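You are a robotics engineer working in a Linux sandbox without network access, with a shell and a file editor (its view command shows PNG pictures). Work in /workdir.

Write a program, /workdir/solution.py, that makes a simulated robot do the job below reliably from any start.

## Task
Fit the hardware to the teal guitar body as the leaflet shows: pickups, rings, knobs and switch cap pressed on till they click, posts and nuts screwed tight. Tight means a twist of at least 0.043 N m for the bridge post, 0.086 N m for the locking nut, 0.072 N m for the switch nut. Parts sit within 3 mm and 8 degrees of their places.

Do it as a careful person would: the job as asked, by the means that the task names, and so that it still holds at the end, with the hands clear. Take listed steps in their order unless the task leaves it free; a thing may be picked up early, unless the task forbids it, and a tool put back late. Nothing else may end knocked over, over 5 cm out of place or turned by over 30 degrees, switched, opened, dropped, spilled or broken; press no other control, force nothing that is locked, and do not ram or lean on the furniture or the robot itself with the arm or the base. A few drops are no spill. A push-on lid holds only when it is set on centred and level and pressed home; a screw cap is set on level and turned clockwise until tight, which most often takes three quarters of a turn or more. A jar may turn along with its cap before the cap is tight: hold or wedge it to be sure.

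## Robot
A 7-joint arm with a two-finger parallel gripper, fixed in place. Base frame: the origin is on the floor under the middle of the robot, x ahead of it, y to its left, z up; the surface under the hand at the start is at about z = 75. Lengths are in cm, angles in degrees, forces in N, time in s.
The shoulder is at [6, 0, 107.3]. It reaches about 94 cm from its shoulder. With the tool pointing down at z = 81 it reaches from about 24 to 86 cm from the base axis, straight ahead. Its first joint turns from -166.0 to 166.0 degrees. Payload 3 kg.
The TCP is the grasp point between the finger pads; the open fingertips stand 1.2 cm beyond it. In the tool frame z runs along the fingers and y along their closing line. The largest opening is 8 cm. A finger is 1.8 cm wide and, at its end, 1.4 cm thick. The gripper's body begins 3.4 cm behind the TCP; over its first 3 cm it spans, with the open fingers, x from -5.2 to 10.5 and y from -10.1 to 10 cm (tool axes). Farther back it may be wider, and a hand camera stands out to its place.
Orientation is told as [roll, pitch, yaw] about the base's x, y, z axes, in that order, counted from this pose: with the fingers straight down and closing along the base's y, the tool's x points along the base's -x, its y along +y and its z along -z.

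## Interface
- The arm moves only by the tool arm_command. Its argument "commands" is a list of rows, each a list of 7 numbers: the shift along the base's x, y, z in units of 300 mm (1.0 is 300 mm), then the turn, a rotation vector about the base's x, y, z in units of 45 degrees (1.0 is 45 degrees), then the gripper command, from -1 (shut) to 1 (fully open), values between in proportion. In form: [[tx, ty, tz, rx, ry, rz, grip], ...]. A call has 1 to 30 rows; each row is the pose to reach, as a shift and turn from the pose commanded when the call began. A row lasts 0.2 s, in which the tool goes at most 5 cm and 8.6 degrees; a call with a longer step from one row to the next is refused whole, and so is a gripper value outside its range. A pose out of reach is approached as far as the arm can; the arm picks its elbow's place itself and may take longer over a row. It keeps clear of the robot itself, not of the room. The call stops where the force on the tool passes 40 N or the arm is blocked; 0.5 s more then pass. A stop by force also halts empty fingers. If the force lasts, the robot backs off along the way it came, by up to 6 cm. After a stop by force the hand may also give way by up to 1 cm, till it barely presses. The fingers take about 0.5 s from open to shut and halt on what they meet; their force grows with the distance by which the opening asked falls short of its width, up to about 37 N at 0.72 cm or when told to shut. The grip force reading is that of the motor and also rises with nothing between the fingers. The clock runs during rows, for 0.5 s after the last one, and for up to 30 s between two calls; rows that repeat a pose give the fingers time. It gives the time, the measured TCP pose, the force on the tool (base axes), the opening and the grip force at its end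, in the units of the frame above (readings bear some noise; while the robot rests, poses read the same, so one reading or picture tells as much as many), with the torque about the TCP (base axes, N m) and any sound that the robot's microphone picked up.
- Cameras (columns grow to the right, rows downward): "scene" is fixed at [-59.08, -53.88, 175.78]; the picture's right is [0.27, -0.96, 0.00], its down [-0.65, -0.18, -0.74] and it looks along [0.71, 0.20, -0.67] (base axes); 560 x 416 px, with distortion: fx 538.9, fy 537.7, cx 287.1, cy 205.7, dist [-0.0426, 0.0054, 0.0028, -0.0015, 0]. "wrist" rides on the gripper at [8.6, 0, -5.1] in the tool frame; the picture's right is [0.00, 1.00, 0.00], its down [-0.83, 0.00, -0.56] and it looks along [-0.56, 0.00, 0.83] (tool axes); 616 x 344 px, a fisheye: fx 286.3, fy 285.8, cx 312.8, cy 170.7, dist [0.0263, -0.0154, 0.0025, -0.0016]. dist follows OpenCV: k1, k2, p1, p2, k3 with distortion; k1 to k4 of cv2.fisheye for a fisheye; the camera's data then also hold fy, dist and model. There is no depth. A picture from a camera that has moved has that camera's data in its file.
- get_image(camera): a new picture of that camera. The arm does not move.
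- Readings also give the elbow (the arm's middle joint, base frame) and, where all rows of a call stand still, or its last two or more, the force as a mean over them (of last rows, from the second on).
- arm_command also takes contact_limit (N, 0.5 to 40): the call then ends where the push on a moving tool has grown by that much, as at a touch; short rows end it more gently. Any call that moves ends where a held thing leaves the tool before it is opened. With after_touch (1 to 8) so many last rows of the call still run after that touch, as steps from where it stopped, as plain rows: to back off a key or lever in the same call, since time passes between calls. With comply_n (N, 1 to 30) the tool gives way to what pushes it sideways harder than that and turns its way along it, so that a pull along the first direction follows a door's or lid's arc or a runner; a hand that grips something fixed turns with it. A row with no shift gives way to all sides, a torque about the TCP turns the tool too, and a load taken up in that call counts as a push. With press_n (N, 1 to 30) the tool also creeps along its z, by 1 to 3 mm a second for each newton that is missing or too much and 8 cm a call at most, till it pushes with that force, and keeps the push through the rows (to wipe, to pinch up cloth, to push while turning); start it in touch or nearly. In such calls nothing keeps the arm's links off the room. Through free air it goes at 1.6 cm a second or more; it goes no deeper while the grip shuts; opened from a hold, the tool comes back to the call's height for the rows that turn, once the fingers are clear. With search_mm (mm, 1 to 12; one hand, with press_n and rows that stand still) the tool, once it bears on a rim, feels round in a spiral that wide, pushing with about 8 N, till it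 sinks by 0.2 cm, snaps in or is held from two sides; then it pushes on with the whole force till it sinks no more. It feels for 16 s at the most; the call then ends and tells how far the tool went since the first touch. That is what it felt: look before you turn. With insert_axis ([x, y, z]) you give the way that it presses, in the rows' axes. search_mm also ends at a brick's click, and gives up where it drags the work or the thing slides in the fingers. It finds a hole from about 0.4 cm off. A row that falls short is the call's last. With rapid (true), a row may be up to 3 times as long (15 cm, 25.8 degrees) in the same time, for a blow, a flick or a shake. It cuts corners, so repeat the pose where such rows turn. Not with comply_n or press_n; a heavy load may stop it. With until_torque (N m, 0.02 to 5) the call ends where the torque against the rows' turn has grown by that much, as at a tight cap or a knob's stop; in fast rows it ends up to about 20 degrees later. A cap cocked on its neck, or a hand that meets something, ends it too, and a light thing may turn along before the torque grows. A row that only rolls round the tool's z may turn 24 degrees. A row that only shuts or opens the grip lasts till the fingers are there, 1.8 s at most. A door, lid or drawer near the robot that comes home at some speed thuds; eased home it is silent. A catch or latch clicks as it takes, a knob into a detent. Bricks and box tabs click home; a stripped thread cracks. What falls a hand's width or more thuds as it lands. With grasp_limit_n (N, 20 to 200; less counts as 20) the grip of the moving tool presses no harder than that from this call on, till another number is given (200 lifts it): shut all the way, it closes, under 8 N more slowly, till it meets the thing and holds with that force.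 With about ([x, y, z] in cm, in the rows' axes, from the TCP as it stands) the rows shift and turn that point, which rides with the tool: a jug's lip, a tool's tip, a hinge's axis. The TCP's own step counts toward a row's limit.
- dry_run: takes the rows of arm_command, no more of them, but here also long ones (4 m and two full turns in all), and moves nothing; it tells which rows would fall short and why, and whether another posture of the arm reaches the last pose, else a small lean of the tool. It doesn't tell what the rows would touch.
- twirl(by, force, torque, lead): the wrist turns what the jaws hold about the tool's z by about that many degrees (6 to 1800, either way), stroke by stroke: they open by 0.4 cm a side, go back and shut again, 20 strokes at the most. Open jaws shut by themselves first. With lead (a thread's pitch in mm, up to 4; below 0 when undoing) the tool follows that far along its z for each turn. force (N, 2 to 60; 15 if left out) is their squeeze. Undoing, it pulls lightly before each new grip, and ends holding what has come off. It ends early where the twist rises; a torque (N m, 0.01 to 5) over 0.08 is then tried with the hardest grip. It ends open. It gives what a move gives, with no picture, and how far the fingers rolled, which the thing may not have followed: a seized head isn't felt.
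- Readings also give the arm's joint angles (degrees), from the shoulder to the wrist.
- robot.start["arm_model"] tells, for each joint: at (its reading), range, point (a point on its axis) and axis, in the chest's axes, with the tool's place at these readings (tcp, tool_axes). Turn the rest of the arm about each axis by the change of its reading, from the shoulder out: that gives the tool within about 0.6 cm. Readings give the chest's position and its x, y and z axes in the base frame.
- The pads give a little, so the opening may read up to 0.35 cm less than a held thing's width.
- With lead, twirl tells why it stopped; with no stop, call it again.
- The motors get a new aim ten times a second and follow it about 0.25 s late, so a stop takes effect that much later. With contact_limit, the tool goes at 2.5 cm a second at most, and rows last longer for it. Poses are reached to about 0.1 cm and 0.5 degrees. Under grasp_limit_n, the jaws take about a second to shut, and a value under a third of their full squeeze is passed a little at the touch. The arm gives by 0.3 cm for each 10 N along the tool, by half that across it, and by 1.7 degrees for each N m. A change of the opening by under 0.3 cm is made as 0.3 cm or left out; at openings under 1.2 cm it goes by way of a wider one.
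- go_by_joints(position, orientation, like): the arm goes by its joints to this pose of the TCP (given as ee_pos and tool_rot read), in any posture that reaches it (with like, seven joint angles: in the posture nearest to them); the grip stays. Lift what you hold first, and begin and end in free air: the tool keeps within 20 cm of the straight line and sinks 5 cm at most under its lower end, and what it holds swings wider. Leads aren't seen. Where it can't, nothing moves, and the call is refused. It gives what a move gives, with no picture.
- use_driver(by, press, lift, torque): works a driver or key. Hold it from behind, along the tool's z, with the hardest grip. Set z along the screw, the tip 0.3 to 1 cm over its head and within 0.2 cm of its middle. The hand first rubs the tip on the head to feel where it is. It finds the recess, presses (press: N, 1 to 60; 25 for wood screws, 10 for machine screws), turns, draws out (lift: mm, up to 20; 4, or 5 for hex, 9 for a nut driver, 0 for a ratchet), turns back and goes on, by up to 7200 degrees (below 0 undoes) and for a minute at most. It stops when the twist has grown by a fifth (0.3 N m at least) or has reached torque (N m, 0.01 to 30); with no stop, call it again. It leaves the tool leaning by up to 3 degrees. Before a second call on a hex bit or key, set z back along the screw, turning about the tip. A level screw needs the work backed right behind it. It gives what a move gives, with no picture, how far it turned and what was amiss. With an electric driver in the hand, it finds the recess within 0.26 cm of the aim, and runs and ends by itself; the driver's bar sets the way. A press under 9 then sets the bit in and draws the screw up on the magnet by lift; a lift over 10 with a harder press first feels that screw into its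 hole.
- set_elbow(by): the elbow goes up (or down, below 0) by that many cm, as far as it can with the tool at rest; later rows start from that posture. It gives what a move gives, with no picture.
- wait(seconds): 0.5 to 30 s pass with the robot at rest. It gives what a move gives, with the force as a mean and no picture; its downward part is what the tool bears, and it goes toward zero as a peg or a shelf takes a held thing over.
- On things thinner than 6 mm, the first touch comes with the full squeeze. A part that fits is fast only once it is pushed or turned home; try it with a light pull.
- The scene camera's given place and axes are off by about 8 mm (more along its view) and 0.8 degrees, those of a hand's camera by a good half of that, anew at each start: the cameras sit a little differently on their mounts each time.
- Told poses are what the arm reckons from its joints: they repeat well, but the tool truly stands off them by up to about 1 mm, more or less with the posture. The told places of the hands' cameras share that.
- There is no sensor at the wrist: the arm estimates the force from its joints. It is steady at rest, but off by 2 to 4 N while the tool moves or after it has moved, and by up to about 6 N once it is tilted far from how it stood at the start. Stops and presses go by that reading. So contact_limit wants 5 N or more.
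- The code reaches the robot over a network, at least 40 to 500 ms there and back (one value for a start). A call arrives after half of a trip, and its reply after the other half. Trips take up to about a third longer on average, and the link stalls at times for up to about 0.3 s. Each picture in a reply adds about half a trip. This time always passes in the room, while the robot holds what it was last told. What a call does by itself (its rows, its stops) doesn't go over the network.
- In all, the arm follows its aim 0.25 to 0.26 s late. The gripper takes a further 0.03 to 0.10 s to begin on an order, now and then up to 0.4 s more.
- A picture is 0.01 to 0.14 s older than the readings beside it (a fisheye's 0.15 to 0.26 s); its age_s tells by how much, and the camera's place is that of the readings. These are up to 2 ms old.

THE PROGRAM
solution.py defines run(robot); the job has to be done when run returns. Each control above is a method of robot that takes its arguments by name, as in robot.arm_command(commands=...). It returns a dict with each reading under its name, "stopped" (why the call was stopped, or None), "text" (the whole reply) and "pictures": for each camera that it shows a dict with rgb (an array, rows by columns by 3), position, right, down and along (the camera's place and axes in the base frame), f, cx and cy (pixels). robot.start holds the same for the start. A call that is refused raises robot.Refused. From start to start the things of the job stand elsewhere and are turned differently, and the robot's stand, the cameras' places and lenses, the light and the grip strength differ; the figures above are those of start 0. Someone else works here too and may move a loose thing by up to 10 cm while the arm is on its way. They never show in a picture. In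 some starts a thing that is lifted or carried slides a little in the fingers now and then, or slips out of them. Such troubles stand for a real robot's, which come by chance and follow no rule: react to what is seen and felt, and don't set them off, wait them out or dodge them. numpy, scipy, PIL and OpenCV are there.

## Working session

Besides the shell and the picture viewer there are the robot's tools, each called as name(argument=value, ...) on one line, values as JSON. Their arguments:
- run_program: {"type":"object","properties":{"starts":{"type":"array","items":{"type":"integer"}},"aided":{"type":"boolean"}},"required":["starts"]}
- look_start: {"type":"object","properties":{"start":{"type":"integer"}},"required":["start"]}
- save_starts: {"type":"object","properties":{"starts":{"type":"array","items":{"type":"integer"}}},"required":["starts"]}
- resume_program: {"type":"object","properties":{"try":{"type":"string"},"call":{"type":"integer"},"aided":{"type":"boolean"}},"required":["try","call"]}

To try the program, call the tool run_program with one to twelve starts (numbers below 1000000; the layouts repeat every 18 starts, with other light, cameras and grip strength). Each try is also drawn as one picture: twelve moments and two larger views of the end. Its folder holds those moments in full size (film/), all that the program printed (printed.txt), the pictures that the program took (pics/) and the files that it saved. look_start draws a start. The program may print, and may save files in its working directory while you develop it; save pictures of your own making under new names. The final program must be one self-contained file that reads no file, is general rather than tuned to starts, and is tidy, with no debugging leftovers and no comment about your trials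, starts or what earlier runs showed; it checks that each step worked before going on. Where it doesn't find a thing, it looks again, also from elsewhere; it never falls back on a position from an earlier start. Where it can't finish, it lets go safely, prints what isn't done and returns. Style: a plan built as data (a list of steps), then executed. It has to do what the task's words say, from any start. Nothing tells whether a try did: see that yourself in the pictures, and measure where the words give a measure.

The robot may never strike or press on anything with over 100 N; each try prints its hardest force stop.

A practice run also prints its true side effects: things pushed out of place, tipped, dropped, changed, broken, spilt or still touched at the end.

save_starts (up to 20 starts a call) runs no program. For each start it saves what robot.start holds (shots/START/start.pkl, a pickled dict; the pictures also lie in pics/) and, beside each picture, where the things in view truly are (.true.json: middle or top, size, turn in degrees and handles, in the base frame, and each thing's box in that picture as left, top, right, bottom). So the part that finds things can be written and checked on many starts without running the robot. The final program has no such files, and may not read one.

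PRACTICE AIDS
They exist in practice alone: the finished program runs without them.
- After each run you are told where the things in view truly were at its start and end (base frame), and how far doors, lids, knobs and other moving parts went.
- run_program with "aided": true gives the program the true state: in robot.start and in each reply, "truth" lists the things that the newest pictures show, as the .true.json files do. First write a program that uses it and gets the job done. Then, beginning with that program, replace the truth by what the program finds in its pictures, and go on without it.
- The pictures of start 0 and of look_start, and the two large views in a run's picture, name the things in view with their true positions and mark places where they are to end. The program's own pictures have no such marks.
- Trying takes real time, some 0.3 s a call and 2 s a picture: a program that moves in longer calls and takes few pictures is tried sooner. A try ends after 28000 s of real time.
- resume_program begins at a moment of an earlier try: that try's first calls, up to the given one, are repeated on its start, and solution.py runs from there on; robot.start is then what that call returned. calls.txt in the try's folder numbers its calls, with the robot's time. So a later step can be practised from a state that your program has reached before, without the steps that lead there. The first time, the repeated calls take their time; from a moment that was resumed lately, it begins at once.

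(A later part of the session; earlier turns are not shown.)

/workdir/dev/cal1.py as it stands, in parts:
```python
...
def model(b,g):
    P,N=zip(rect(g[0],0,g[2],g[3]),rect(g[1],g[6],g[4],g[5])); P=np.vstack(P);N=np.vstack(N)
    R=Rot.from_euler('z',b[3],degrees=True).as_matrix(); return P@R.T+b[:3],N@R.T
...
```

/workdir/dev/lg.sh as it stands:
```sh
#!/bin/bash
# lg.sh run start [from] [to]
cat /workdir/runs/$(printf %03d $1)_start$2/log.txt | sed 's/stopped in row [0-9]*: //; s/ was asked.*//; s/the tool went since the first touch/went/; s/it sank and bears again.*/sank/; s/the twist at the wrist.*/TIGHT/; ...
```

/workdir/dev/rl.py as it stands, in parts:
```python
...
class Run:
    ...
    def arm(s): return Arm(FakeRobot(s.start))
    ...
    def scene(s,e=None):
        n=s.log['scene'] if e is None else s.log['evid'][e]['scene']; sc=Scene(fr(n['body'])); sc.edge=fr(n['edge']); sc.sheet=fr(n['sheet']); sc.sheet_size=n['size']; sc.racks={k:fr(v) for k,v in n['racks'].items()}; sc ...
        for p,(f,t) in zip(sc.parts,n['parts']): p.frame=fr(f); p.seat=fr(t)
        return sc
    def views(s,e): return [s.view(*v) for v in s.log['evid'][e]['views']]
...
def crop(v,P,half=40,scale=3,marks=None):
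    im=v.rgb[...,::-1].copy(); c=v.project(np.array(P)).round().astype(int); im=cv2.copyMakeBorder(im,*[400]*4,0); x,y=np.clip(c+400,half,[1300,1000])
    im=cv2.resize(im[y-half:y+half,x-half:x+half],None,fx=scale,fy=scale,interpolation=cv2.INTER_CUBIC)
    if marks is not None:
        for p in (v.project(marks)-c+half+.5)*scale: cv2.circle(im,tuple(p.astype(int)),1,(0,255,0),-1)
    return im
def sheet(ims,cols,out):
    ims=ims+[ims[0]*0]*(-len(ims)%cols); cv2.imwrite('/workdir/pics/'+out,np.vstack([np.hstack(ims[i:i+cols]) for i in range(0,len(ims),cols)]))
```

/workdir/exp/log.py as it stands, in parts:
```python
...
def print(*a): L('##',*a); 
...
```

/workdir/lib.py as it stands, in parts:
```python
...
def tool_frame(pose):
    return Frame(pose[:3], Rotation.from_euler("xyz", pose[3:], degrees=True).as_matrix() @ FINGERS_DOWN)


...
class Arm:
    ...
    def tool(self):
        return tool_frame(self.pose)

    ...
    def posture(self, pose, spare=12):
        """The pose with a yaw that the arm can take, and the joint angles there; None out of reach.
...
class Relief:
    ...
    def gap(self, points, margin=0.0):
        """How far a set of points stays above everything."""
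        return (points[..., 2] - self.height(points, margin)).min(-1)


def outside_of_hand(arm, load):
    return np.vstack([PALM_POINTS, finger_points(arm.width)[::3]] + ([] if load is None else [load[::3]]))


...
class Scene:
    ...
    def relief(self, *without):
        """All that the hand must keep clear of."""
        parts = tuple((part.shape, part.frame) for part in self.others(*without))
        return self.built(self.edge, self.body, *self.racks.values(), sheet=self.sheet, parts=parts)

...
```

```bash
cd /workdir; sed -n 420,460p runs/027_start36/calls.txt | cut -c1-260; ls runs/027_start36; ls runs/027_start36/film
```

```text
420 1167.8 s arm_command
421 1168.9 s arm_command
422 1171.8 s arm_command
423 1173.2 s arm_command
424 1174.7 s arm_command
425 1221.5 s twirl
426 1222.9 s set_elbow
427 1269.9 s twirl
428 1271.3 s set_elbow
429 1318.4 s twirl
430 1319.7 s set_elbow
431 1363.1 s twirl
432 1364.5 s arm_command
433 1365.8 s arm_command
434 1367.7 s arm_command
435 1371.0 s go_by_joints
436 1372.5 s arm_command
437 1372.7 s get_image
438 1376.5 s go_by_joints
439 1376.8 s get_image
440 1380.7 s go_by_joints
441 1380.9 s get_image
442 1383.4 s go_by_joints
443 1383.6 s get_image
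444 1387.6 s go_by_joints
445 1387.8 s get_image
446 1391.0 s go_by_joints
447 1391.2 s get_image
448 1393.2 s arm_command
449 1396.2 s go_by_joints
450 1399.7 s arm_command
451 1400.6 s arm_command
452 1401.7 s arm_command
453 1402.9 s arm_command
454 1404.8 s arm_command
455 1406.1 s arm_command
456 1408.0 s arm_command
457 1410.5 s go_by_joints
458 1412.0 s arm_command
459 1412.2 s get_image
460 1416.0 s go_by_joints
calls.txt
film
film.png
log.pkl
log.txt
pics
printed.txt
solution.py
00_0s.png
01_31s.png
02_104s.png
03_151s.png
04_221s.png
05_309s.png
06_483s.png
07_717s.png
08_926s.png
09_1157s.png
10_1464s.png
11_1641s.png
```

```bash
cd /workdir; cat dev/rl.py; cat src/40_shapes.py | sed -n 1,147p; ls runs/027_start36/pics | tail -60 | head -40
```

```text
import sys,pickle,glob,time,json; sys.path.insert(0,'/workdir')
from lib import *
np.set_printoptions(suppress=True,precision=2,linewidth=200)
class FakeRobot:
    def __init__(s,n): s.start=pickle.load(open(f'/workdir/shots/{n%18}/start.pkl','rb'))
def fr(f): return None if f is None else Frame(*f)
class Run:
    def __init__(s,run,start):
        s.d=f'/workdir/runs/{run:03d}_start{start}'; s.log=pickle.load(open(s.d+'/log.pkl','rb')); s.pics=sorted(glob.glob(s.d+'/pics/*wrist.png'),key=lambda p:int(p.split('/')[-1].split('_')[0])); s.start=start
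        s.pics=s.pics[len(s.pics)-len(s.log['shots']):] if len(s.pics)==len(s.log['shots'])+1 else s.pics
    def arm(s): return Arm(FakeRobot(s.start))
    def view(s,i,frame=None):
        sh=s.log['shots'][i]; v=View(dict(sh['cam'],rgb=cv2.imread(s.pics[i])[...,::-1].copy())); v.usable=unblocked(v,tool_frame(sh['pose']),sh['width'])
        return v.moved(Frame(*frame)) if frame else v.corrected(Frame(*sh['mount']))
    def scene(s,e=None):
        n=s.log['scene'] if e is None else s.log['evid'][e]['scene']; sc=Scene(fr(n['body'])); sc.edge=fr(n['edge']); sc.sheet=fr(n['sheet']); sc.sheet_size=n['size']; sc.racks={k:fr(v) for k,v in n['racks'].items()}; sc.tint=n['tint']
        for p,(f,t) in zip(sc.parts,n['parts']): p.frame=fr(f); p.seat=fr(t)
        return sc
    def views(s,e): return [s.view(*v) for v in s.log['evid'][e]['views']]
    def evidence(s,e):
        E=s.log['evid'][e]; sc=s.scene(e); return Evidence(s.views(e),sc,E['centre'],E['reach'],E['cell'],*[sc.parts[i] for i in E['sought']]),sc,E
    def truth(s,e): return [t for v in s.log['evid'][e]['views'] for t in s.log['shots'][v[0]]['truth']]
def crop(v,P,half=40,scale=3,marks=None):
    im=v.rgb[...,::-1].copy(); c=v.project(np.array(P)).round().astype(int); im=cv2.copyMakeBorder(im,*[400]*4,0); x,y=np.clip(c+400,half,[1300,1000])
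    im=cv2.resize(im[y-half:y+half,x-half:x+half],None,fx=scale,fy=scale,interpolation=cv2.INTER_CUBIC)
    if marks is not None:
        for p in (v.project(marks)-c+half+.5)*scale: cv2.circle(im,tuple(p.astype(int)),1,(0,255,0),-1)
    return im
def sheet(ims,cols,out):
    ims=ims+[ims[0]*0]*(-len(ims)%cols); cv2.imwrite('/workdir/pics/'+out,np.vstack([np.hstack(ims[i:i+cols]) for i in range(0,len(ims),cols)]))


# ---------------------------------------------------------------- the shapes of the parts

AIR, CHROME, CREAM, MIRROR, BLACK, GOLD, ORANGE, INLAY, HOLE, PIP = range(10)


def bar(material, width, length, corner, low, high, x=0.0, y=0.0):
    return material, width, length, corner, low, high, x, y


def disc(material, diameter, low, high, x=0.0, y=0.0):
    return bar(material, diameter, diameter, diameter / 2, low, high, x, y)


def spread_directions(count):
    z = 1 - (2 * np.arange(count) + 1) / count
    angle = np.arange(count) * np.pi * (3 - np.sqrt(5))
    return np.c_[np.sqrt(1 - z * z) * np.cos(angle), np.sqrt(1 - z * z) * np.sin(angle), z]


SIGHT_LINES = spread_directions(200)


class Shape:
    """A part built of upright bars and discs, each overwriting the earlier ones. Its origin is its middle, z is up.

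    rests holds the directions of the part that can point up when it lies on a level top.
    """
    VOXEL = 0.05

    def __init__(self, name, size, rests, pieces):
        self.name, self.size, self.rests, self.pieces = name, np.array(size), unit(np.array(rests, float)), pieces
        self.round = size[0] == size[1]
        self.radius = np.linalg.norm(size) / 2
        self.pitch = 0.1 + 0.04 * self.radius

    def material(self, x, y, z):
        found = np.zeros(np.broadcast(x, y, z).shape, np.int8)
        z = z + self.size[2] / 2
        for material, width, length, corner, low, high, at_x, at_y in self.pieces:
            beyond = np.hypot(np.maximum(np.abs(x - at_x) - width / 2 + corner, 0),
                              np.maximum(np.abs(y - at_y) - length / 2 + corner, 0))
            found[(beyond <= corner + 1e-6) & (z >= low) & (z <= high)] = material
        return found

    def voxels(self):
        """The part as small cubes, and their outer faces: place, normal and material of each."""
        axes = [np.arange(-size / 2 - self.VOXEL / 2, size / 2 + self.VOXEL, self.VOXEL) for size in self.size]
        voxels = self.material(*np.ix_(*axes))
        faces = []
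        for axis, sign in itertools.product(range(3), (1, -1)):
            index = np.nonzero((voxels != AIR) & (np.roll(voxels, -sign, axis) == AIR))
            normals = np.tile(sign * np.eye(3)[axis], (len(index[0]), 1))
            places = np.stack([values[i] for values, i in zip(axes, index)], -1) + normals * self.VOXEL / 2
            faces.append(np.c_[places, normals, voxels[index]])
        return voxels, np.vstack(faces)

    def outline(self):
        """For each sight line: spots on the edges of the part and of its marks, then the stretch that each stands for."""
        faces, count = self.voxels()[1], int(40 + 12 * self.radius)
        marks = faces[np.isin(faces[:, 6], (HOLE, INLAY)) & (faces[:, 5] != 0)]
        outlines = []
        for sight in SIGHT_LINES:
            edges = np.vstack([self.edges(some[:, :3], sight) for some in (faces, marks[marks[:, 5] * sight[2] > 0.4])])
            chosen = edges[np.linspace(0, len(edges), count, endpoint=False).astype(int)]
            outlines.append(np.vstack([chosen[:, :3], chosen[:, 3:] * len(edges) / count]))
        return np.array(outlines, np.float32)

    def edges(self, places, sight):
        """Those of the places that lie on their outline, each with the step to the next."""
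        plane = turned_up(sight)[:2]
        columns, rows = np.rint((places @ plane.T + self.radius) / self.VOXEL + 3).astype(int).T
        seen = np.zeros((int(2 * self.radius / self.VOXEL) + 7,) * 2, np.int32)
        seen[rows, columns] = np.arange(len(places)) + 1
        filled = cv2.morphologyEx(np.uint8(seen > 0), cv2.MORPH_CLOSE, np.ones((3, 3), np.uint8))
        edges = [np.zeros((0, 6))]
        for loop in cv2.findContours(filled, cv2.RETR_LIST, cv2.CHAIN_APPROX_NONE)[0]:
            index, steps = seen[loop[:, 0, 1], loop[:, 0, 0]], (np.roll(loop, -3, 0) - np.roll(loop, 3, 0))[:, 0] / 6
            edges.append(np.c_[places[index - 1], steps @ plane * self.VOXEL][index > 0])
        return np.vstack(edges)

    @functools.cache
    def skin(self, coarseness=1):
        """Spots of the surface: places, normals, the area that each shows along each sight line, and materials."""
        voxels, faces = self.voxels()
        outward = (faces[:, :2] * faces[:, 3:5]).sum(1) >= 0
        keys = np.c_[np.floor(faces[:, :3] / (self.pitch * coarseness) + 1e-3), faces[:, 5:], outward]
        _, group, counts = np.unique(keys, axis=0, return_inverse=True, return_counts=True)
        sums = np.stack([np.bincount(group.ravel(), column) for column in faces.T], -1)
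        places, normals = sums[:, :3] / counts[:, None], unit(sums[:, 3:6])
        shown = np.tile(np.linalg.norm(sums[:, 3:6], axis=1) * self.VOXEL ** 2, (len(SIGHT_LINES), 1))
        for step in (0.15, 0.3, 0.5, 0.75, 1.0):
            ahead = places + 0.05 * normals + step * SIGHT_LINES[:, None]
            index = np.clip(np.rint((ahead + self.size / 2) / self.VOXEL + 0.5).astype(int), 0, np.array(voxels.shape) - 1)
            shown *= (voxels[tuple(np.moveaxis(index, -1, 0))] == AIR) | (SIGHT_LINES @ normals.T < 0.1)
        return (*(a.astype(np.float32) for a in (places, normals, shown)), np.rint(sums[:, 6] / counts).astype(int))

    def nearest_rest(self, ups):
        """For directions of the part that point up: how far each is from the nearest of its rests, and that rest."""
        if self.round:
            ups = np.c_[np.hypot(ups[:, 0], ups[:, 1]), 0 * ups[:, 1], ups[:, 2]]
        alike = ups @ self.rests.T
        return np.degrees(np.arccos(alike.max(1).clip(-1, 1))), self.rests[alike.argmax(1)]

    @property
    def reversible(self):
        """Whether the part is the same upside down."""
        return all(piece[4] == 0 and piece[5] == self.size[2] for piece in self.pieces)

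    def upright(self, frame):
        return (abs(frame.up[2]) if self.reversible else frame.up[2]) > np.cos(np.radians(1))

    @property
    def points(self):
        return self.skin()[0]


ENDS, SIDES = [Z, -Z], [X, -X]
POLES = [(x, y) for x in (-0.95, 0.95) for y in np.arange(-2.5, 2.6)]
POST = Shape("bridge post", (1.8, 1.8, 2.0), [Z, turn(Y, 37) @ Z, turn(Y, 125) @ Z], [
    disc(CHROME, 0.5, 0, 0.5), disc(CHROME, 1.8, 0.5, 1.0), disc(CHROME, 0.4, 1.0, 2.0)])
TAILPIECE = Shape("tailpiece", (1.8, 10.0, 1.1), ENDS + SIDES, [
    bar(CHROME, 1.8, 10, 0.9, 0, 1.05), bar(CHROME, 1.7, 9.9, 0.85, 1.05, 1.1),
    *(disc(HOLE, 0.6, 0, 1.1, 0, y) for y in (-4.1, 4.1))])
LOCKING_NUT = Shape("locking nut", (1.6, 1.6, 1.2), ENDS + [X], [
    disc(BLACK, 1.6, 0, 1.2), disc(HOLE, 0.7, 0, 0.1)])
BRIDGE = Shape("bridge", (1.3, 8.7, 1.3), ENDS + SIDES, [
    bar(CHROME, 1.3, 8.7, 0.65, 0, 0.9), bar(CHROME, 1.2, 8.6, 0.6, 0.9, 1.0), bar(BLACK, 0.85, 6.2, 0, 0.9, 1.0),
    *(disc(HOLE, 0.45, 0.9, 1.0, 0, y) for y in (-3.7, 3.7)),
    *(bar(INLAY, 0.3, 0.85, 0, 1.0, 1.3, 0.2 * (i % 3 - 1), 1.04 * (i - 2.5)) for i in range(6))])
CHROME_PICKUP = Shape("chrome pickup", (3.8, 7.0, 2.2), ENDS + SIDES + [Y, -Y], [
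    bar(CHROME, 3.8, 7, 0.3, 0, 2.15), bar(CHROME, 3.7, 6.9, 0.3, 2.15, 2.2),
    *(disc(HOLE, 0.5, 2.1, 2.2, *pole) for pole in POLES)])
BLACK_PICKUP = Shape("black pickup", (3.8, 7.0, 2.2), ENDS + SIDES + [Y, -Y], [
    bar(BLACK, 3.8, 7, 0.3, 0, 1.0), *(bar(BLACK, 1.9, 6.9, 0.95, 1.0, 2.2, x) for x in (-0.95, 0.95)),
    *(disc(PIP, 0.5, 2.1, 2.2, *pole) for pole in POLES)])
RING = Shape("pickup ring", (4.6, 9.0, 0.7), ENDS, [bar(CREAM, 4.6, 9, 0.2, 0, 0.7), bar(AIR, 3.9, 7.1, 0.3, 0, 0.7)])
PLATE = Shape("switch plate", (3.4, 3.4, 0.2), ENDS, [disc(CREAM, 3.4, 0, 0.2), disc(AIR, 1.3, 0, 0.2)])
SWITCH_NUT = Shape("switch nut", (1.8, 1.8, 0.7), ENDS + [X], [disc(CHROME, 1.8, 0, 0.7), disc(AIR, 1.3, 0, 0.7)])
CAP = Shape("switch cap", (1.1, 1.1, 1.6), [Z, X], [
    *(disc(ORANGE, np.interp(z, (0, 0.7, 1.25, 1.45, 1.55), (0.8, 1.08, 1.1, 0.95, 0.7)), z, z + 0.05)
      for z in np.arange(0, 1.6, 0.05)), disc(HOLE, 0.4, 0, 0.1)])
KNOB = Shape("knob", (2.5, 2.5, 1.4), ENDS + [X], [
    *(disc(GOLD, diameter, 0, high) for diameter, high in ((2.5, 0.6), (2.4, 1.1), (2.3, 1.3), (2.15, 1.4))),
    disc(INLAY, 1.5, 1.3, 1.4), disc(HOLE, 0.62, 0, 0.1)])
497_wrist.json
497_wrist.png
499_wrist.json
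499_wrist.png
502_wrist.json
502_wrist.png
514_wrist.json
514_wrist.png
516_wrist.json
516_wrist.png
518_wrist.json
518_wrist.png
520_wrist.json
520_wrist.png
522_wrist.json
522_wrist.png
540_wrist.json
540_wrist.png
543_wrist.json
543_wrist.png
545_wrist.json
545_wrist.png
547_wrist.json
547_wrist.png
549_wrist.json
549_wrist.png
551_wrist.json
551_wrist.png
566_wrist.json
566_wrist.png
568_wrist.json
568_wrist.png
570_wrist.json
570_wrist.png
572_wrist.json
572_wrist.png
574_wrist.json
574_wrist.png
591_wrist.json
591_wrist.png
```

```bash
cd /workdir/dev; cat > t11.py <<'E'
from rl import *
r=Run(27,36)
for i,sh in enumerate(r.log['shots']):
    if 405<sh['n']<560:
        T={t['name']+str(k):t for k,t in enumerate(sh['truth'])}
        b=[t for t in sh['truth'] if 'body' in t['name']]
        n=[t for t in sh['truth'] if 'locking' in t['name']]
        print(i,sh['n'],b and (b[0]['centre'],b[0]['yaw']),[(t['centre'],t['tilt']) for t in n])
ims=[]
for e in (25,26,27,28):
    E=r.log['evid'][e]
    for v in r.views(e)[:3]: ims.append(crop(v,E['centre'],60,2))
sheet(ims,6,'s36.png')
E
python3 t11.py
```

```text
96 412 ([39.0, -21.0, 78.2], -135.0) [([35.0, -30.8, 81.3], 0), ([45.1, -20.3, 87.4], 2)]
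97 437 ([38.9, -20.7, 78.2], -136.0) [([34.8, -30.4, 81.3], 0), ([29.1, -24.5, 81.3], 0)]
98 439 ([38.9, -20.7, 78.2], -136.0) [([34.8, -30.4, 81.3], 0), ([29.1, -24.5, 81.3], 0)]
99 441 ([38.9, -20.7, 78.2], -136.0) [([34.8, -30.4, 81.3], 0), ([29.1, -24.5, 81.3], 0)]
100 443 ([38.9, -20.7, 78.2], -136.0) [([34.8, -30.4, 81.3], 0), ([29.1, -24.5, 81.3], 0)]
101 445 ([38.9, -20.7, 78.2], -136.0) [([34.8, -30.4, 81.3], 0), ([29.1, -24.5, 81.3], 0)]
102 447 ([38.9, -20.7, 78.2], -136.0) [([34.8, -30.4, 81.3], 0), ([29.1, -24.5, 81.3], 0)]
103 459 ([39.0, -22.1, 78.2], -133.0) [([35.4, -32.1, 81.3], 0), ([29.4, -26.5, 81.3], 0)]
104 461 ([39.0, -22.1, 78.2], -133.0) [([35.4, -32.1, 81.3], 0), ([29.4, -26.5, 81.3], 0)]
105 463 ([39.0, -22.1, 78.2], -133.0) [([35.4, -32.1, 81.3], 0), ([29.4, -26.5, 81.3], 0)]
106 465 ([39.0, -22.1, 78.2], -133.0) [([35.4, -32.1, 81.3], 0), ([29.4, -26.5, 81.3], 0)]
107 467 ([39.0, -22.1, 78.2], -133.0) [([35.4, -32.1, 81.3], 0), ([29.4, -26.5, 81.3], 0)]
108 485 ([39.1, -22.0, 78.2], -133.0) [([35.5, -32.0, 81.3], 0), ([29.5, -26.4, 81.3], 0)]
109 487 ([39.1, -22.0, 78.2], -133.0) [([35.5, -32.0, 81.3], 0), ([29.5, -26.4, 81.3], 0)]
110 489 ([39.1, -22.0, 78.2], -133.0) [([35.5, -32.0, 81.3], 0), ([29.5, -26.4, 81.3], 0)]
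111 491 ([39.1, -22.0, 78.2], -133.0) [([35.5, -32.0, 81.3], 0), ([29.5, -26.4, 81.3], 0)]
112 493 ([39.1, -22.0, 78.2], -133.0) [([35.5, -32.0, 81.3], 0), ([29.5, -26.4, 81.3], 0)]
113 495 ([39.1, -22.0, 78.2], -133.0) [([35.5, -32.0, 81.3], 0), ([29.5, -26.4, 81.3], 0)]
114 510 ([39.1, -22.0, 78.2], -133.0) [([35.5, -31.9, 81.3], 0), ([29.5, -26.3, 81.3], 0)]
115 512 ([39.1, -22.0, 78.2], -133.0) [([35.5, -31.9, 81.3], 0), ([29.5, -26.3, 81.3], 0)]
116 514 ([39.1, -22.0, 78.2], -133.0) [([35.5, -31.9, 81.3], 0), ([29.5, -26.3, 81.3], 0)]
117 516 ([39.1, -22.0, 78.2], -133.0) [([35.5, -31.9, 81.3], 0), ([29.5, -26.3, 81.3], 0)]
118 518 ([39.1, -22.0, 78.2], -133.0) [([35.5, -31.9, 81.3], 0), ([29.5, -26.3, 81.3], 0)]
119 534 ([39.2, -21.9, 78.2], -133.0) [([35.5, -31.9, 81.3], 0), ([29.6, -26.3, 81.3], 0)]
120 536 ([39.2, -21.9, 78.2], -133.0) [([35.5, -31.9, 81.3], 0), ([29.6, -26.3, 81.3], 0)]
121 538 ([39.2, -21.9, 78.2], -133.0) [([35.5, -31.9, 81.3], 0), ([29.6, -26.3, 81.3], 0)]
122 540 ([39.2, -21.9, 78.2], -133.0) [([35.5, -31.9, 81.3], 0), ([29.6, -26.3, 81.3], 0)]
123 542 ([39.2, -21.9, 78.2], -133.0) [([35.5, -31.9, 81.3], 0), ([29.6, -26.3, 81.3], 0)]
124 557 ([39.2, -21.9, 78.2], -133.0) [([35.6, -31.8, 81.3], 0), ([29.6, -26.2, 81.3], 0)]
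125 559 ([39.2, -21.9, 78.2], -133.0) [([35.6, -31.8, 81.3], 0), ([29.6, -26.2, 81.3], 0)]
```

View /workdir/pics/s36.png

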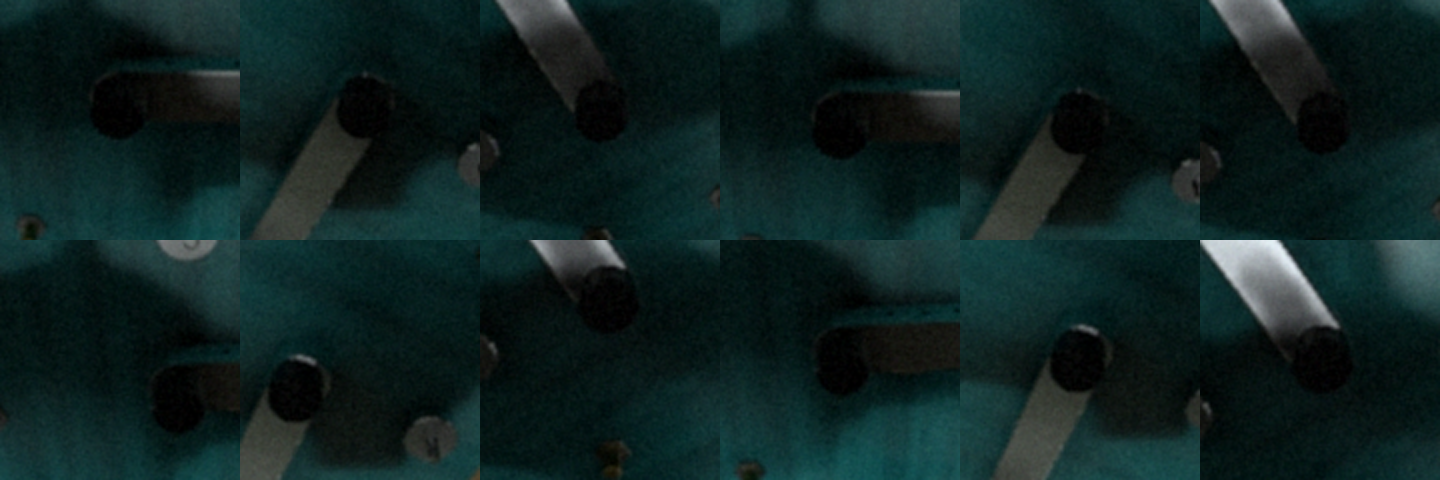

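```bash
cd /workdir; dev/lg.sh 27 38 | grep -v "touch True\|settle\|calibr\|width" | tail -42; grep NOROUTE runs/027_start38/log.txt | head -3; cat src/70_grasp.py
```

```text
 2404 grasp pitch 0 roll 0 w 2.5 open 3.9 part in tool [0. 0. 0.85]
 2425 track [-0.02 0.03] -0.09 yaw -90 n 82 held true-est [-0. -0.03 -0.1 ] tilt 0
 2441 entered h 0.27 off [ 0.09 -0.05]
 2444 #844 contact_limit=22 [-4.91 9.77 1.72] F [-1. 4. -0.] w 2.4 heard: snap TOUCH
 2447 ## fitted: knob
 2447 FIT knob (-10.2, 10.4) call 846 cpu 129
 2478 close e37 knob at [-33.2 -16.3 -2.9] r68 tilt 39 TRUE tilt 41 err [20.5 6. 0.1] q 0.64
 2478 grasp pitch -20 roll 0 w 2.5 open 3.9 part in tool [-0.17 -0. 0.82]
 2483 NOROUTE [65.19, 31.83, 84.38, 0.0, -10.1, 212.8] [26.7, 42.9, 2.2, 87.4, -2.7, 59.8, -182.8] [67.85, 29.42, 80.17, 0.0, -20.0, -134.34] 0
 2483 ## trouble: there is no clear way for the hand
 2487 FIT knob (-10.2, 10.4) call 864 cpu 132
 2520 close e39 knob at [-33.2 -16.3 -2.9] r68 tilt 37 TRUE tilt 41 err [20.5 6. 0.1] q 0.66
 2520 grasp pitch -20 roll 0 w 2.5 open 3.9 part in tool [-0.26 0. 0.87]
 2525 NOROUTE [65.26, 31.82, 84.38, 0.2, -10.1, 212.49999999999997] [26.4, 43.0, 2.5, 87.2, -3.0, 59.9, -182.4] [67.91, 29.5, 80.14, 0.0, -20.0, -133.
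 2525 ## trouble: there is no clear way for the hand
 2528 FIT knob (-10.2, 10.4) call 881 cpu 136
 2562 close e41 knob at [-33.2 -16.4 -2.8] r68 tilt 40 TRUE tilt 41 err [20.5 6. 0.1] q 0.65
 2562 grasp pitch -20 roll 0 w 2.5 open 3.9 part in tool [-0.27 0. 0.85]
 2566 NOROUTE [65.28, 31.82, 84.3, 0.0, -10.2, 212.8] [26.6, 43.2, 2.2, 87.0, -2.6, 60.0, -183.0] [67.94, 29.5, 80.2, -0.0, -20.0, -134.66] 0
 2566 ## trouble: there is no clear way for the hand
 2570 FIT knob (-10.2, 10.4) call 898 cpu 140
 2603 close e43 knob at [-33.2 -16.3 -2.8] r68 tilt 38 TRUE tilt 41 err [20.5 6. 0.1] q 0.66
 2603 grasp pitch -20 roll 0 w 2.5 open 3.9 part in tool [-0.16 -0. 0.82]
 2608 NOROUTE [65.24, 31.81, 84.35, 0.1, -10.1, 212.60000000000002] [26.9, 42.9, 1.9, 87.4, -2.5, 59.8, -182.8] [67.86, 29.41, 80.18, 0.0, -20.0, -135
 2608 ## trouble: there is no clear way for the hand
 2612 FIT knob (-10.2, 10.4) call 915 cpu 144
 2645 close e45 knob at [-33.2 -16.3 -2.8] r68 tilt 39 TRUE tilt 41 err [20.5 6. 0.1] q 0.66
 2645 grasp pitch 20 roll -0 w 2.5 open 3.9 part in tool [ 0.17 -0. 0.82]
 2650 NOROUTE [65.23, 31.76, 84.35, -0.1, -10.2, 212.89999999999998] [26.6, 43.0, 2.2, 87.3, -2.6, 59.9, -183.0] [67.86, 29.41, 80.17, -0.0, 20.0, 44.
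 2650 ## trouble: there is no clear way for the hand
 2654 FIT knob (-10.2, 10.4) call 932 cpu 148
 2687 close e47 knob at [-33.2 -16.4 -2.9] r68 tilt 39 TRUE tilt 41 err [20.6 6. 0.1] q 0.66
 2687 grasp pitch -20 roll 0 w 2.5 open 3.9 part in tool [-0.17 0. 0.82]
 2691 NOROUTE [65.27, 31.8, 84.35, -0.1, -10.1, 213.00000000000003] [26.7, 43.0, 2.1, 87.3, -2.5, 59.8, -183.2] [67.86, 29.43, 80.16, 0.0, -20.0, -134
 2691 ## trouble: there is no clear way for the hand
 2695 FIT knob (-10.2, 10.4) call 949 cpu 151
 2728 close e49 knob at [-33.2 -16.4 -2.9] r68 tilt 40 TRUE tilt 41 err [20.6 6. 0.1] q 0.68
 2728 grasp pitch -20 roll 0 w 2.5 open 3.9 part in tool [-0.27 -0. 0.85]
 2733 NOROUTE [65.29, 31.79, 84.35, 0.0, -10.1, 212.70000000000002] [26.6, 43.0, 2.2, 87.3, -2.6, 59.8, -182.9] [67.94, 29.51, 80.17, 0.0, -20.0, -134
 2733 ## trouble: there is no clear way for the hand
 2736 ## Stopped, since there is no clear way for the hand. Not done: knob, knob.
 2736 END cpu 155 real 3290
  2483   NOROUTE [65.19, 31.83, 84.38, 0.0, -10.1, 212.8] [26.7, 42.9, 2.2, 87.4, -2.7, 59.8, -182.8] [67.85, 29.42, 80.17, 0.0, -20.0, -134.34] 0
  2525   NOROUTE [65.26, 31.82, 84.38, 0.2, -10.1, 212.49999999999997] [26.4, 43.0, 2.5, 87.2, -3.0, 59.9, -182.4] [67.91, 29.5, 80.14, 0.0, -20.0, -133.29] 0
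  2566   NOROUTE [65.28, 31.82, 84.3, 0.0, -10.2, 212.8] [26.6, 43.2, 2.2, 87.0, -2.6, 60.0, -183.0] [67.94, 29.5, 80.2, -0.0, -20.0, -134.66] 0


# ---------------------------------------------------------------- choosing how to take a part and where to put it

PITCHES = np.arange(-28, 53, 4)
SNUG, ROOMY = 0.35, 0.7
TOPPLE_MARGIN = 0.9


class Grasp:
    """The tool's frame at a part, the part's width between the jaws, and the opening on the way there."""

    def __init__(self, tool, width, slack):
        self.tool, self.width, self.opening = tool, width, min(width + 2 * slack, WIDE_OPEN)

    @property
    def away(self):
        """The steepest way up between the jaws."""
        return unit(Z - self.tool.R[:, 1] * self.tool.R[2, 1])


def hand_points(width, slack):
    """The hand about to shut on something, with the room that the jaws shut through."""
    return np.vstack([finger_points(min(width + 2 * slack, WIDE_OPEN)), PALM_POINTS,
                      grid(np.linspace(-PAD, PAD, 5), (-width / 2 - 0.1, width / 2 + 0.1), (TIP, 0.6, 0))])


def gaps(relief, places, turns, points, margin):
    """How far these points stay above the relief in each of many poses."""
    points = points.astype(np.float32)
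    return np.concatenate([relief.gap(points @ turns[i:i + 500].transpose(0, 2, 1) + places[i:i + 500, None], margin)
                           for i in range(0, len(places), 500)] + [[]])


def reachable(arm, tool, away=Z):
    return all(arm.posture(tool_pose(Frame(tool.p + height * away, tool.R))) for height in (0, 4))


def hand_turn(closing, pitch=0):
    """The tool's axes for jaws that close along this line."""
    down = unit(closing * closing[2] - Z)
    return np.c_[np.cross(closing, down), closing, down] @ turn(Y, pitch)


def closing_lines(shape, frame):
    """The lines, near to level, along which the jaws can hold a part: each with the width and the spots that bear."""
    lines = []
    for axis in (0, 2) if shape.round else (0, 1, 2):
        width, radial = shape.size[axis], shape.round and axis == 0
        across = [np.arange(0.05 - size / 2, size / 2, max(0.1, size / 30)) for size in shape.size]
        across[axis] = [width / 2 - 0.06]
        across[1] = [0] if radial else across[1]
        spots = grid(*across)
        spots = spots[shape.material(*spots.T) != AIR]
        spots[:, axis] = 0
        if radial:
            level = np.cross(frame.up, Z) if abs(frame.up[2]) < 0.999 else X
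            ways = [turn(frame.up, spin) @ unit(level) for spin in range(0, 360, 15)]
        else:
            ways = [frame.R[:, axis], -frame.R[:, axis]]
            spots *= max(0, 1 - 0.3 / np.abs(spots).max()) if shape.round else 1
        lines += [(way, width, frame(spots)) for way in ways if abs(way[2]) < 0.5 and width < WIDE_OPEN - 0.8]
    return lines


def possible_grasps(part, closing, width, spots):
    """Poses of the tool in which the pads bear well on these spots, and what speaks against each.

    At each pitch, one of the depths has the fingertips just clear of the part's lowest level.
    """
    level, turns = hand_turn(closing), np.array([hand_turn(closing, pitch) for pitch in PITCHES])
    reach = np.abs((spots - part.frame.p) @ level[:, 0]).max() + PAD
    offsets = grid(np.linspace(-reach, reach, 25), [0], 0.14 * np.arange(-18, 5)) @ level.T
    lowest = part.frame.p[2] + (finger_points(width + 2 * SNUG) @ turns[:, 2].T).min(0)
    deepest = (part.points[:, 2].min() + 0.13 - lowest) / level[2, 2]
    places = part.frame.p + (offsets + (deepest % 0.14)[:, None, None] * level[:, 2]).reshape(-1, 3)
    turns = np.repeat(turns, len(offsets), 0)
    local = (spots[::1 + len(spots) // 150] - places[:, None]) @ turns
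    depth = np.minimum(PAD - np.abs(local[..., 0]), np.minimum(TIP - local[..., 2], local[..., 2] + 1.0))
    bearing = np.sort(depth)[:, -min(4, depth.shape[1])]
    off_middle = np.abs((places + 0.6 * turns[..., 2] - part.frame.p) @ level[:, 0])
    cost = (np.interp(bearing, (0.1, 0.25, 0.5), (6, 1, 0)) + 0.7 * off_middle + 3 * abs(closing[2]) +
            np.repeat(np.abs(PITCHES), len(offsets)) / 60)
    return places[bearing > 0.1], turns[bearing > 0.1], cost[bearing > 0.1]


def best_setting_down(part, places, turns, hand):
    """For each grasp, the tool's pitch at which the part is set down nearest to upright, and what speaks against it."""
    shape, frame = part.shape, part.frame
    spots, best = frame(shape.skin(2)[0]), np.tile([np.inf, 0.0], (len(places), 1))
    for pitch in PITCHES:
        up_in_tool = hand_turn(Y, pitch)[2]
        up = turns @ up_in_tool
        lean, rest = shape.nearest_rest(up @ frame.R)
        drop = (spots @ up.T).min(0) - (places * up).sum(1) - (hand @ up_in_tool).min() + 0.1
        steps_left = np.degrees(np.arccos(np.abs(rest[:, 2]) if shape.reversible else rest[:, 2])) / 10
        cost = steps_left + lean / 6 + 6 * np.maximum(drop + 0.1, 0) + abs(pitch) / 60
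        cost[(lean > 13) | (drop > 0.45)] = np.inf
        better = cost < best[:, 0]
        best[better] = np.c_[cost, np.full(len(cost), pitch)][better]
    return best.T


def grasps_for_turning(arm, relief, part, chance):
    """Clear grasps within reach, the best first: what speaks against it, the grasp, the pitch for setting down."""
    found = []
    for closing, width, spots in closing_lines(part.shape, part.frame):
        places, turns, cost = possible_grasps(part, closing, width, spots)
        snug, roomy = hand_points(width, SNUG), hand_points(width, ROOMY)
        clear = gaps(relief, places, turns, snug, 0.1) > 0.1
        if clear.any():
            places, turns, cost = places[clear], turns[clear], cost[clear]
            down_cost, pitches = best_setting_down(part, places, turns, snug)
            room = gaps(relief, places, turns, roomy, 0.4) > 0.1
            cost += down_cost + 1.5 * ~room + 2.5 * (gaps(relief, places, turns, snug, 0.3) < 0.1) + (width > 6) + chance.uniform(0, 0.5)
            for _, i in {turns[i].tobytes(): i for i in np.argsort(-cost) if cost[i] < np.inf}.items():
                found.append((cost[i], Grasp(Frame(places[i], turns[i]), width, ROOMY if room[i] else SNUG), pitches[i]))
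    found.sort(key=lambda entry: entry[0])
    return itertools.islice((entry for entry in found if reachable(arm, entry[1].tool, entry[1].away)), 12)


def grasp_for_fitting(arm, relief, part, width, tips, pitch):
    """A grasp of an upright part across this width, with the tips this far over its foot; None if there is no room."""
    shape, frame = part.shape, part.frame
    if not shape.upright(frame):
        return None
    tip = frame.p + (tips + PAD * np.sin(np.radians(pitch)) - shape.size[2] / 2) * Z
    natural = heading(tip - arm.shoulder)
    yaws = natural + np.arange(-180, 180, 15) if shape.round else frame.yaw + np.array([90, -90])
    for slack, margin in ((ROOMY, 0.4), (SNUG, 0.2)):
        for yaw in sorted(yaws, key=lambda yaw: abs(wrap(yaw - natural))):
            tool = tool_frame(np.r_[tip, 0, pitch, yaw]) @ Frame(-TIP * Z)
            if relief.gap(tool(hand_points(shape.size[0], slack)), margin) > min(tips, 0.1) - 0.1 and reachable(arm, tool):
                return Grasp(tool, width, slack + (shape.size[0] - width) / 2)
    return None


def free_spots(arm, scene, relief, radius, near, chance):
    """Level places on the table and the racks, the best first: with room round them, well in reach, not far off."""
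    spots = scene.edge(grid(np.arange(-54, 54), np.arange(-48, 0), [0]))
    spots[:, 2] = relief.height(spots)
    room = np.zeros(len(spots))
    for level in (scene.table, scene.table + RACK_HEIGHT):
        flat = cv2.distanceTransform(np.uint8(np.abs(relief.heights - level) < 0.05), cv2.DIST_L2, 5)
        room = np.maximum(room, flat[relief.cells(spots)] * relief.CELL)
    distance = np.linalg.norm((spots - arm.shoulder)[:, :2], axis=1)
    cost = (2 * np.maximum(radius + 3.2 - room, 0) + np.maximum(np.abs(distance - 52) - 6, 0) / 3 +
            np.linalg.norm(spots - near, axis=1) / 15 + np.abs(scene.body.local(spots)[:, 1]).clip(12) / 5 + chance.uniform(0, 0.5, len(spots)))
    usable = (room > radius + 0.6) & scene.on_table(spots, radius + 4)
    spots, apart = spots[usable][np.argsort(cost[usable])], []
    while len(spots) and len(apart) < 30:
        apart.append(spots[0])
        spots = spots[np.linalg.norm(spots - spots[0], axis=1) > 3]
    return apart


def any_way_round(arm, spots, pitch):
    """Spots, each with the yaws of the tool to try there. A tool that leans much reaches best from the side."""
    swings = sorted(range(-180, 180, 30), key=lambda swing: abs(abs(swing) - 90 * (abs(pitch) > 20)))
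    return [(spot, heading(spot - arm.shoulder) + swing) for spot in spots for swing in swings]


def along_rack_edges(arm, scene, relief, side, chance):
    """Spots at the racks' edges with room to topple a bar, and the yaw that turns this side of the tool outward.

    At a corner the bar's end sticks out, so that the jaws can get at it afterward.
    """
    found = []
    zone = grid(np.arange(-5.2, 7.3, 0.4), np.arange(-4.8, 4.9, 0.4), [0])
    for rack, quarter in itertools.product(scene.racks.values(), range(4)):
        out, along = np.roll(RACK, quarter) / 2
        for y in np.linspace(1.7 - along, along - 1.7, 9):
            edge = rack @ level_frame(0, 0, 0, 90 * quarter) @ Frame((out, y, 0))
            if relief.gap(edge(zone), 0.4) > -0.05 and scene.on_table(edge(zone), 1).all():
                cost = abs(np.linalg.norm((edge.p - arm.shoulder)[:2]) - 52) / 8 + 3 * (abs(y) < along - 2) + chance.uniform()
                found.append((cost, edge(-TOPPLE_MARGIN * X), edge.yaw - 90 * side))
    return [place[1:] for place in sorted(found, key=lambda place: place[0])]


def ways_to_set_down(arm, relief, places, load, width, pitch):
    """The tool's frames at this pitch in which its load, or else its fingers, just touch one of these places."""
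    hand, R = hand_points(width, ROOMY), hand_turn(Y, pitch)
    middle = (load.min(0) + load.max(0)) / 2
    lowest = min((load @ R[2]).min(), (hand @ R[2]).min())
    for spot, yaw in places:
        turned = turn(Z, yaw) @ R
        tool = Frame(spot - (turned @ middle) * (1, 1, 0) - lowest * Z, turned)
        if relief.gap(tool(hand), 0.4) > -0.05 and relief.gap(tool(PALM_POINTS), 1.4) > 0.1 and reachable(arm, tool):
            yield tool


def come_to_rest(shape, frame, relief):
    """Where a part that is let go of in this frame will lie."""
    rest = shape.nearest_rest(frame.R[2:])[1][0]
    if shape.round:
        rest = turn(Z, heading(frame.R[2])) @ rest
    frame = Frame(frame.p, turned_up(frame.R @ rest) @ frame.R)
    return Frame(frame.p - (frame(shape.points)[:, 2].min() - relief.height(frame.p)) * Z, frame.R)


def has_to_topple(part):
    """Whether it is a bar, too long to be taken by its ends, that lies flat on a wrong side."""
    lean, rest = part.shape.nearest_rest(part.frame.R[2:])
    return part.shape.size[1] > 4 * part.shape.size[0] and rest[0, 2] < 0.5 and lean[0] < 5


def way_to_topple(arm, scene, relief, part, chance):
    """A grasp of a bar, the tool's frame for setting it at a rack's edge, and the way to push it; None if none is found."""
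    for _, grasp, pitch in grasps_for_turning(arm, relief, part, chance):
        hold = grasp.tool.inverse @ part.frame
        under_side = -1 if hold.R[1, 2] > 0 else 1
        places = along_rack_edges(arm, scene, relief, under_side, chance)
        for tool in ways_to_set_down(arm, relief, places, hold(part.shape.points), grasp.width, pitch):
            return grasp, tool, under_side * tool.R[:, 1]
    return None


def work_left(arm, scene, relief, part, chance):
    """What speaks against the next move for a part that lies so."""
    if part.shape.upright(part.frame):
        return 0
    if has_to_topple(part):
        return 0 if way_to_topple(arm, scene, relief, part, chance) else np.inf
    beyond_one_move = max(angle_between(part.frame.up, Z) - 90, 0) / 10
    return next(grasps_for_turning(arm, relief, part, chance), [np.inf])[0] - beyond_one_move


def way_to_turn(arm, scene, relief, part, chance):
    """A grasp, and the tool's frame for setting the part down where it is best off; None if none is found."""
    spots = free_spots(arm, scene, relief, 0.8 * part.shape.radius, part.frame.p, chance)
    for _, grasp, pitch in grasps_for_turning(arm, relief, part, chance):
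        hold, rated = grasp.tool.inverse @ part.frame, []
        tools = ways_to_set_down(arm, relief, any_way_round(arm, spots, pitch), hold(part.shape.points), grasp.width, pitch)
        for tool in itertools.islice(tools, 0, 48, 2):
            laid = Part(part.shape, part.side, come_to_rest(part.shape, tool @ hold, relief))
            rated.append((work_left(arm, scene, relief, laid, chance), tool))
            if min(cost for cost, _ in rated) < 4.5 + len(rated) / 8:
                break
        if rated:
            return grasp, min(rated, key=lambda entry: entry[0])[1]
    return None


def way_from_under(relief, part):
    """The least shift that brings a part out from under what overhangs it."""
    points = part.points
    points = points[points[:, 2] > points[:, 2].max() - 0.1] + 0.1 * Z
    if part.shape is RING:
        for shift in disc_of_spots(np.zeros(3), 3, 0.15):
            if relief.gap(points + shift, 0.1) > 0:
                return shift
    return np.zeros(3)


def way_to_drag(arm, scene, relief, part, chance):
    """A pose of the shut fingers on top of a part, and a shift that takes the part to where it has more room."""
    points, fingers = part.frame(part.shape.skin(2)[0]), hand_points(0, 0)
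    level = relief.height(points[points[:, 2].argmin()], -0.2)
    room = cv2.distanceTransform(np.uint8(np.abs(relief.heights - level) < 0.05), cv2.DIST_L2, 5) * relief.CELL
    shifts = np.array([length * turn(Z, part.frame.yaw + angle) @ X for length, angle in grid((1.5, 2.5, 3.5, 5, 7, 10, 13, 16), range(0, 360, 15))])
    paths = points + shifts[:, None, None] * np.linspace(0.1, 1, 10)[:, None, None]
    free = relief.gap(paths).min(1) > min(relief.gap(points, 0.1), 0) - 0.15
    free &= (relief.gap(paths[:, -1]) > -0.2) & scene.on_table(paths[:, -1], 2).all(1)
    tcps = at_height(part.frame.p + shifts, level + 0.3 + TIP)
    hemmed_in = np.array([[gaps(relief, tcps + aside * part.frame.R[:, 1], np.tile(hand_turn(closing), (len(tcps), 1, 1)),
                                hand_points(width, ROOMY), 0.3) < 0 for closing, width, _ in closing_lines(part.shape, part.frame)]
                          for aside in np.array([0, -0.35, 0.35]) * (part.shape.size[1] - part.shape.size[0])]).all(1)
    distance = np.linalg.norm((tcps - arm.shoulder)[:, :2], axis=1)
    cost = (np.linalg.norm(shifts, axis=1) / 6 - np.minimum(room[relief.cells(paths[:, -1])].min(1), 2.8) +
            1.5 * hemmed_in[0] + 6 * hemmed_in.all(0) + np.maximum(np.abs(distance - 52) - 14, 0) / 3 + chance.uniform(0, 0.3, len(shifts)))
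    top = part.points[part.points[:, 2] > part.points[:, 2].max() - 0.15]
    middle = top[np.linalg.norm(top - top.mean(0), axis=1).argmin()]
    place = np.r_[middle[:2], top[:, 2].max() + TIP]
    for least_gap, shift in itertools.product((0.15, -0.1), shifts[free][np.argsort(cost[free])][:20]):
        for off, swing in itertools.product((0, 0.4, 0.75) if least_gap > 0 else (0,), sorted(range(-180, 180, 20), key=abs)):
            pose = np.r_[place + off * unit(shift), 0, 0, heading(place - arm.shoulder) + swing]
            tools = [tool_frame(shifted(pose, share * shift)) for share in (0, 0.5, 1)]
            if all(relief.gap(tool(fingers), 0.2) > least_gap for tool in tools) and all(reachable(arm, tool) for tool in tools):
                return pose, shift
    raise Trouble(f"the fingers cannot get at the {part.shape.name}")


def attitude_at(arm, body, place):
    """The pitch and yaw of the tool for work at a place on the body. It leans only where the arm cannot do without."""
    for pitch, yaw in itertools.product((0, 12), (body.yaw - 90, body.yaw + 90)):
        if all(arm.posture(np.r_[body((*place, height)), 0, pitch, yaw]) for height in (1, 8)):
            return pitch, yaw
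    raise Trouble("a place on the body is out of reach")
```

```bash
cd /workdir/dev; cat > t12.py <<'E'
from rl import *
r=Run(27,38); arm=r.arm(); sc=r.scene(38); rel=sc.relief()
arm.pose=np.array([65.19, 31.83, 84.38, 0.0, -10.1, 212.8]); arm.joints=np.array([26.7, 42.9, 2.2, 87.4, -2.7, 59.8, -182.8]); arm.width=3.9
goal=np.array([67.85, 29.42, 80.17, 0.0, -20.0, -134.34])
print(arm.model['range'])
for dz in range(-3,20):
    g=goal.copy(); g[2]+=dz
    p=arm.posture(g,2); print(dz, p and p[1].round(0), p and rel.gap(tool_frame(g)(outside_of_hand(arm,None)),1.4).round(1))
print(rel.gap(arm.tool(outside_of_hand(arm,None)),1.4))
E
python3 t12.py
```

```text
[[-164.  164.]
 [ -99.   99.]
 [-164.  164.]
 [   6.  174.]
 [-164.  164.]
 [ -33.  179.]
 [-209.  119.]]
-3 [  28.   59.   -1.   69.   -6.   71. -196.] -95.7
-2 [  28.   58.   -1.   69.   -6.   72. -196.] -94.7
-1 [  27.   57.   -1.   70.   -6.   73. -196.] -93.7
0 [  27.   56.   -1.   70.   -6.   73. -196.] -92.7
1 [  27.   55.   -1.   70.   -6.   74. -196.] -91.7
2 [  27.   54.   -0.   70.   -6.   75. -196.] -90.7
3 [  27.   53.   -0.   70.   -6.   76. -196.] -89.7
4 [  27.   52.   -0.   71.   -6.   76. -196.] -88.7
5 [  27.   51.   -0.   71.   -6.   77. -196.] -87.7
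6 [  27.   50.   -0.   71.   -6.   78. -196.] -86.7
7 [  27.   50.   -0.   71.   -6.   79. -196.] -85.7
8 [  27.   49.   -0.   70.   -6.   80. -196.] -84.7
9 [  27.   48.   -0.   70.   -6.   81. -196.] -83.7
10 [  27.   47.   -0.   70.   -6.   82. -197.] -82.7
11 [  27.   47.   -0.   70.   -6.   83. -197.] -81.7
12 [  27.   46.   -0.   69.   -6.   84. -197.] -80.7
13 [  27.   45.   -0.   69.   -6.   85. -197.] -79.7
14 [  27.   45.   -0.   67.   -6.   86. -197.] -78.7
15 [  27.   45.   -0.   67.   -6.   87. -197.] -77.7
16 [  27.   44.   -0.   66.   -6.   89. -197.] -76.7
17 [  27.   44.   -0.   65.   -6.   90. -197.] -75.7
18 [  27.   44.    0.   64.   -6.   91. -197.] -74.7
19 [  27.   43.    0.   63.   -6.   92. -197.] -73.7
3.592946581043307
```

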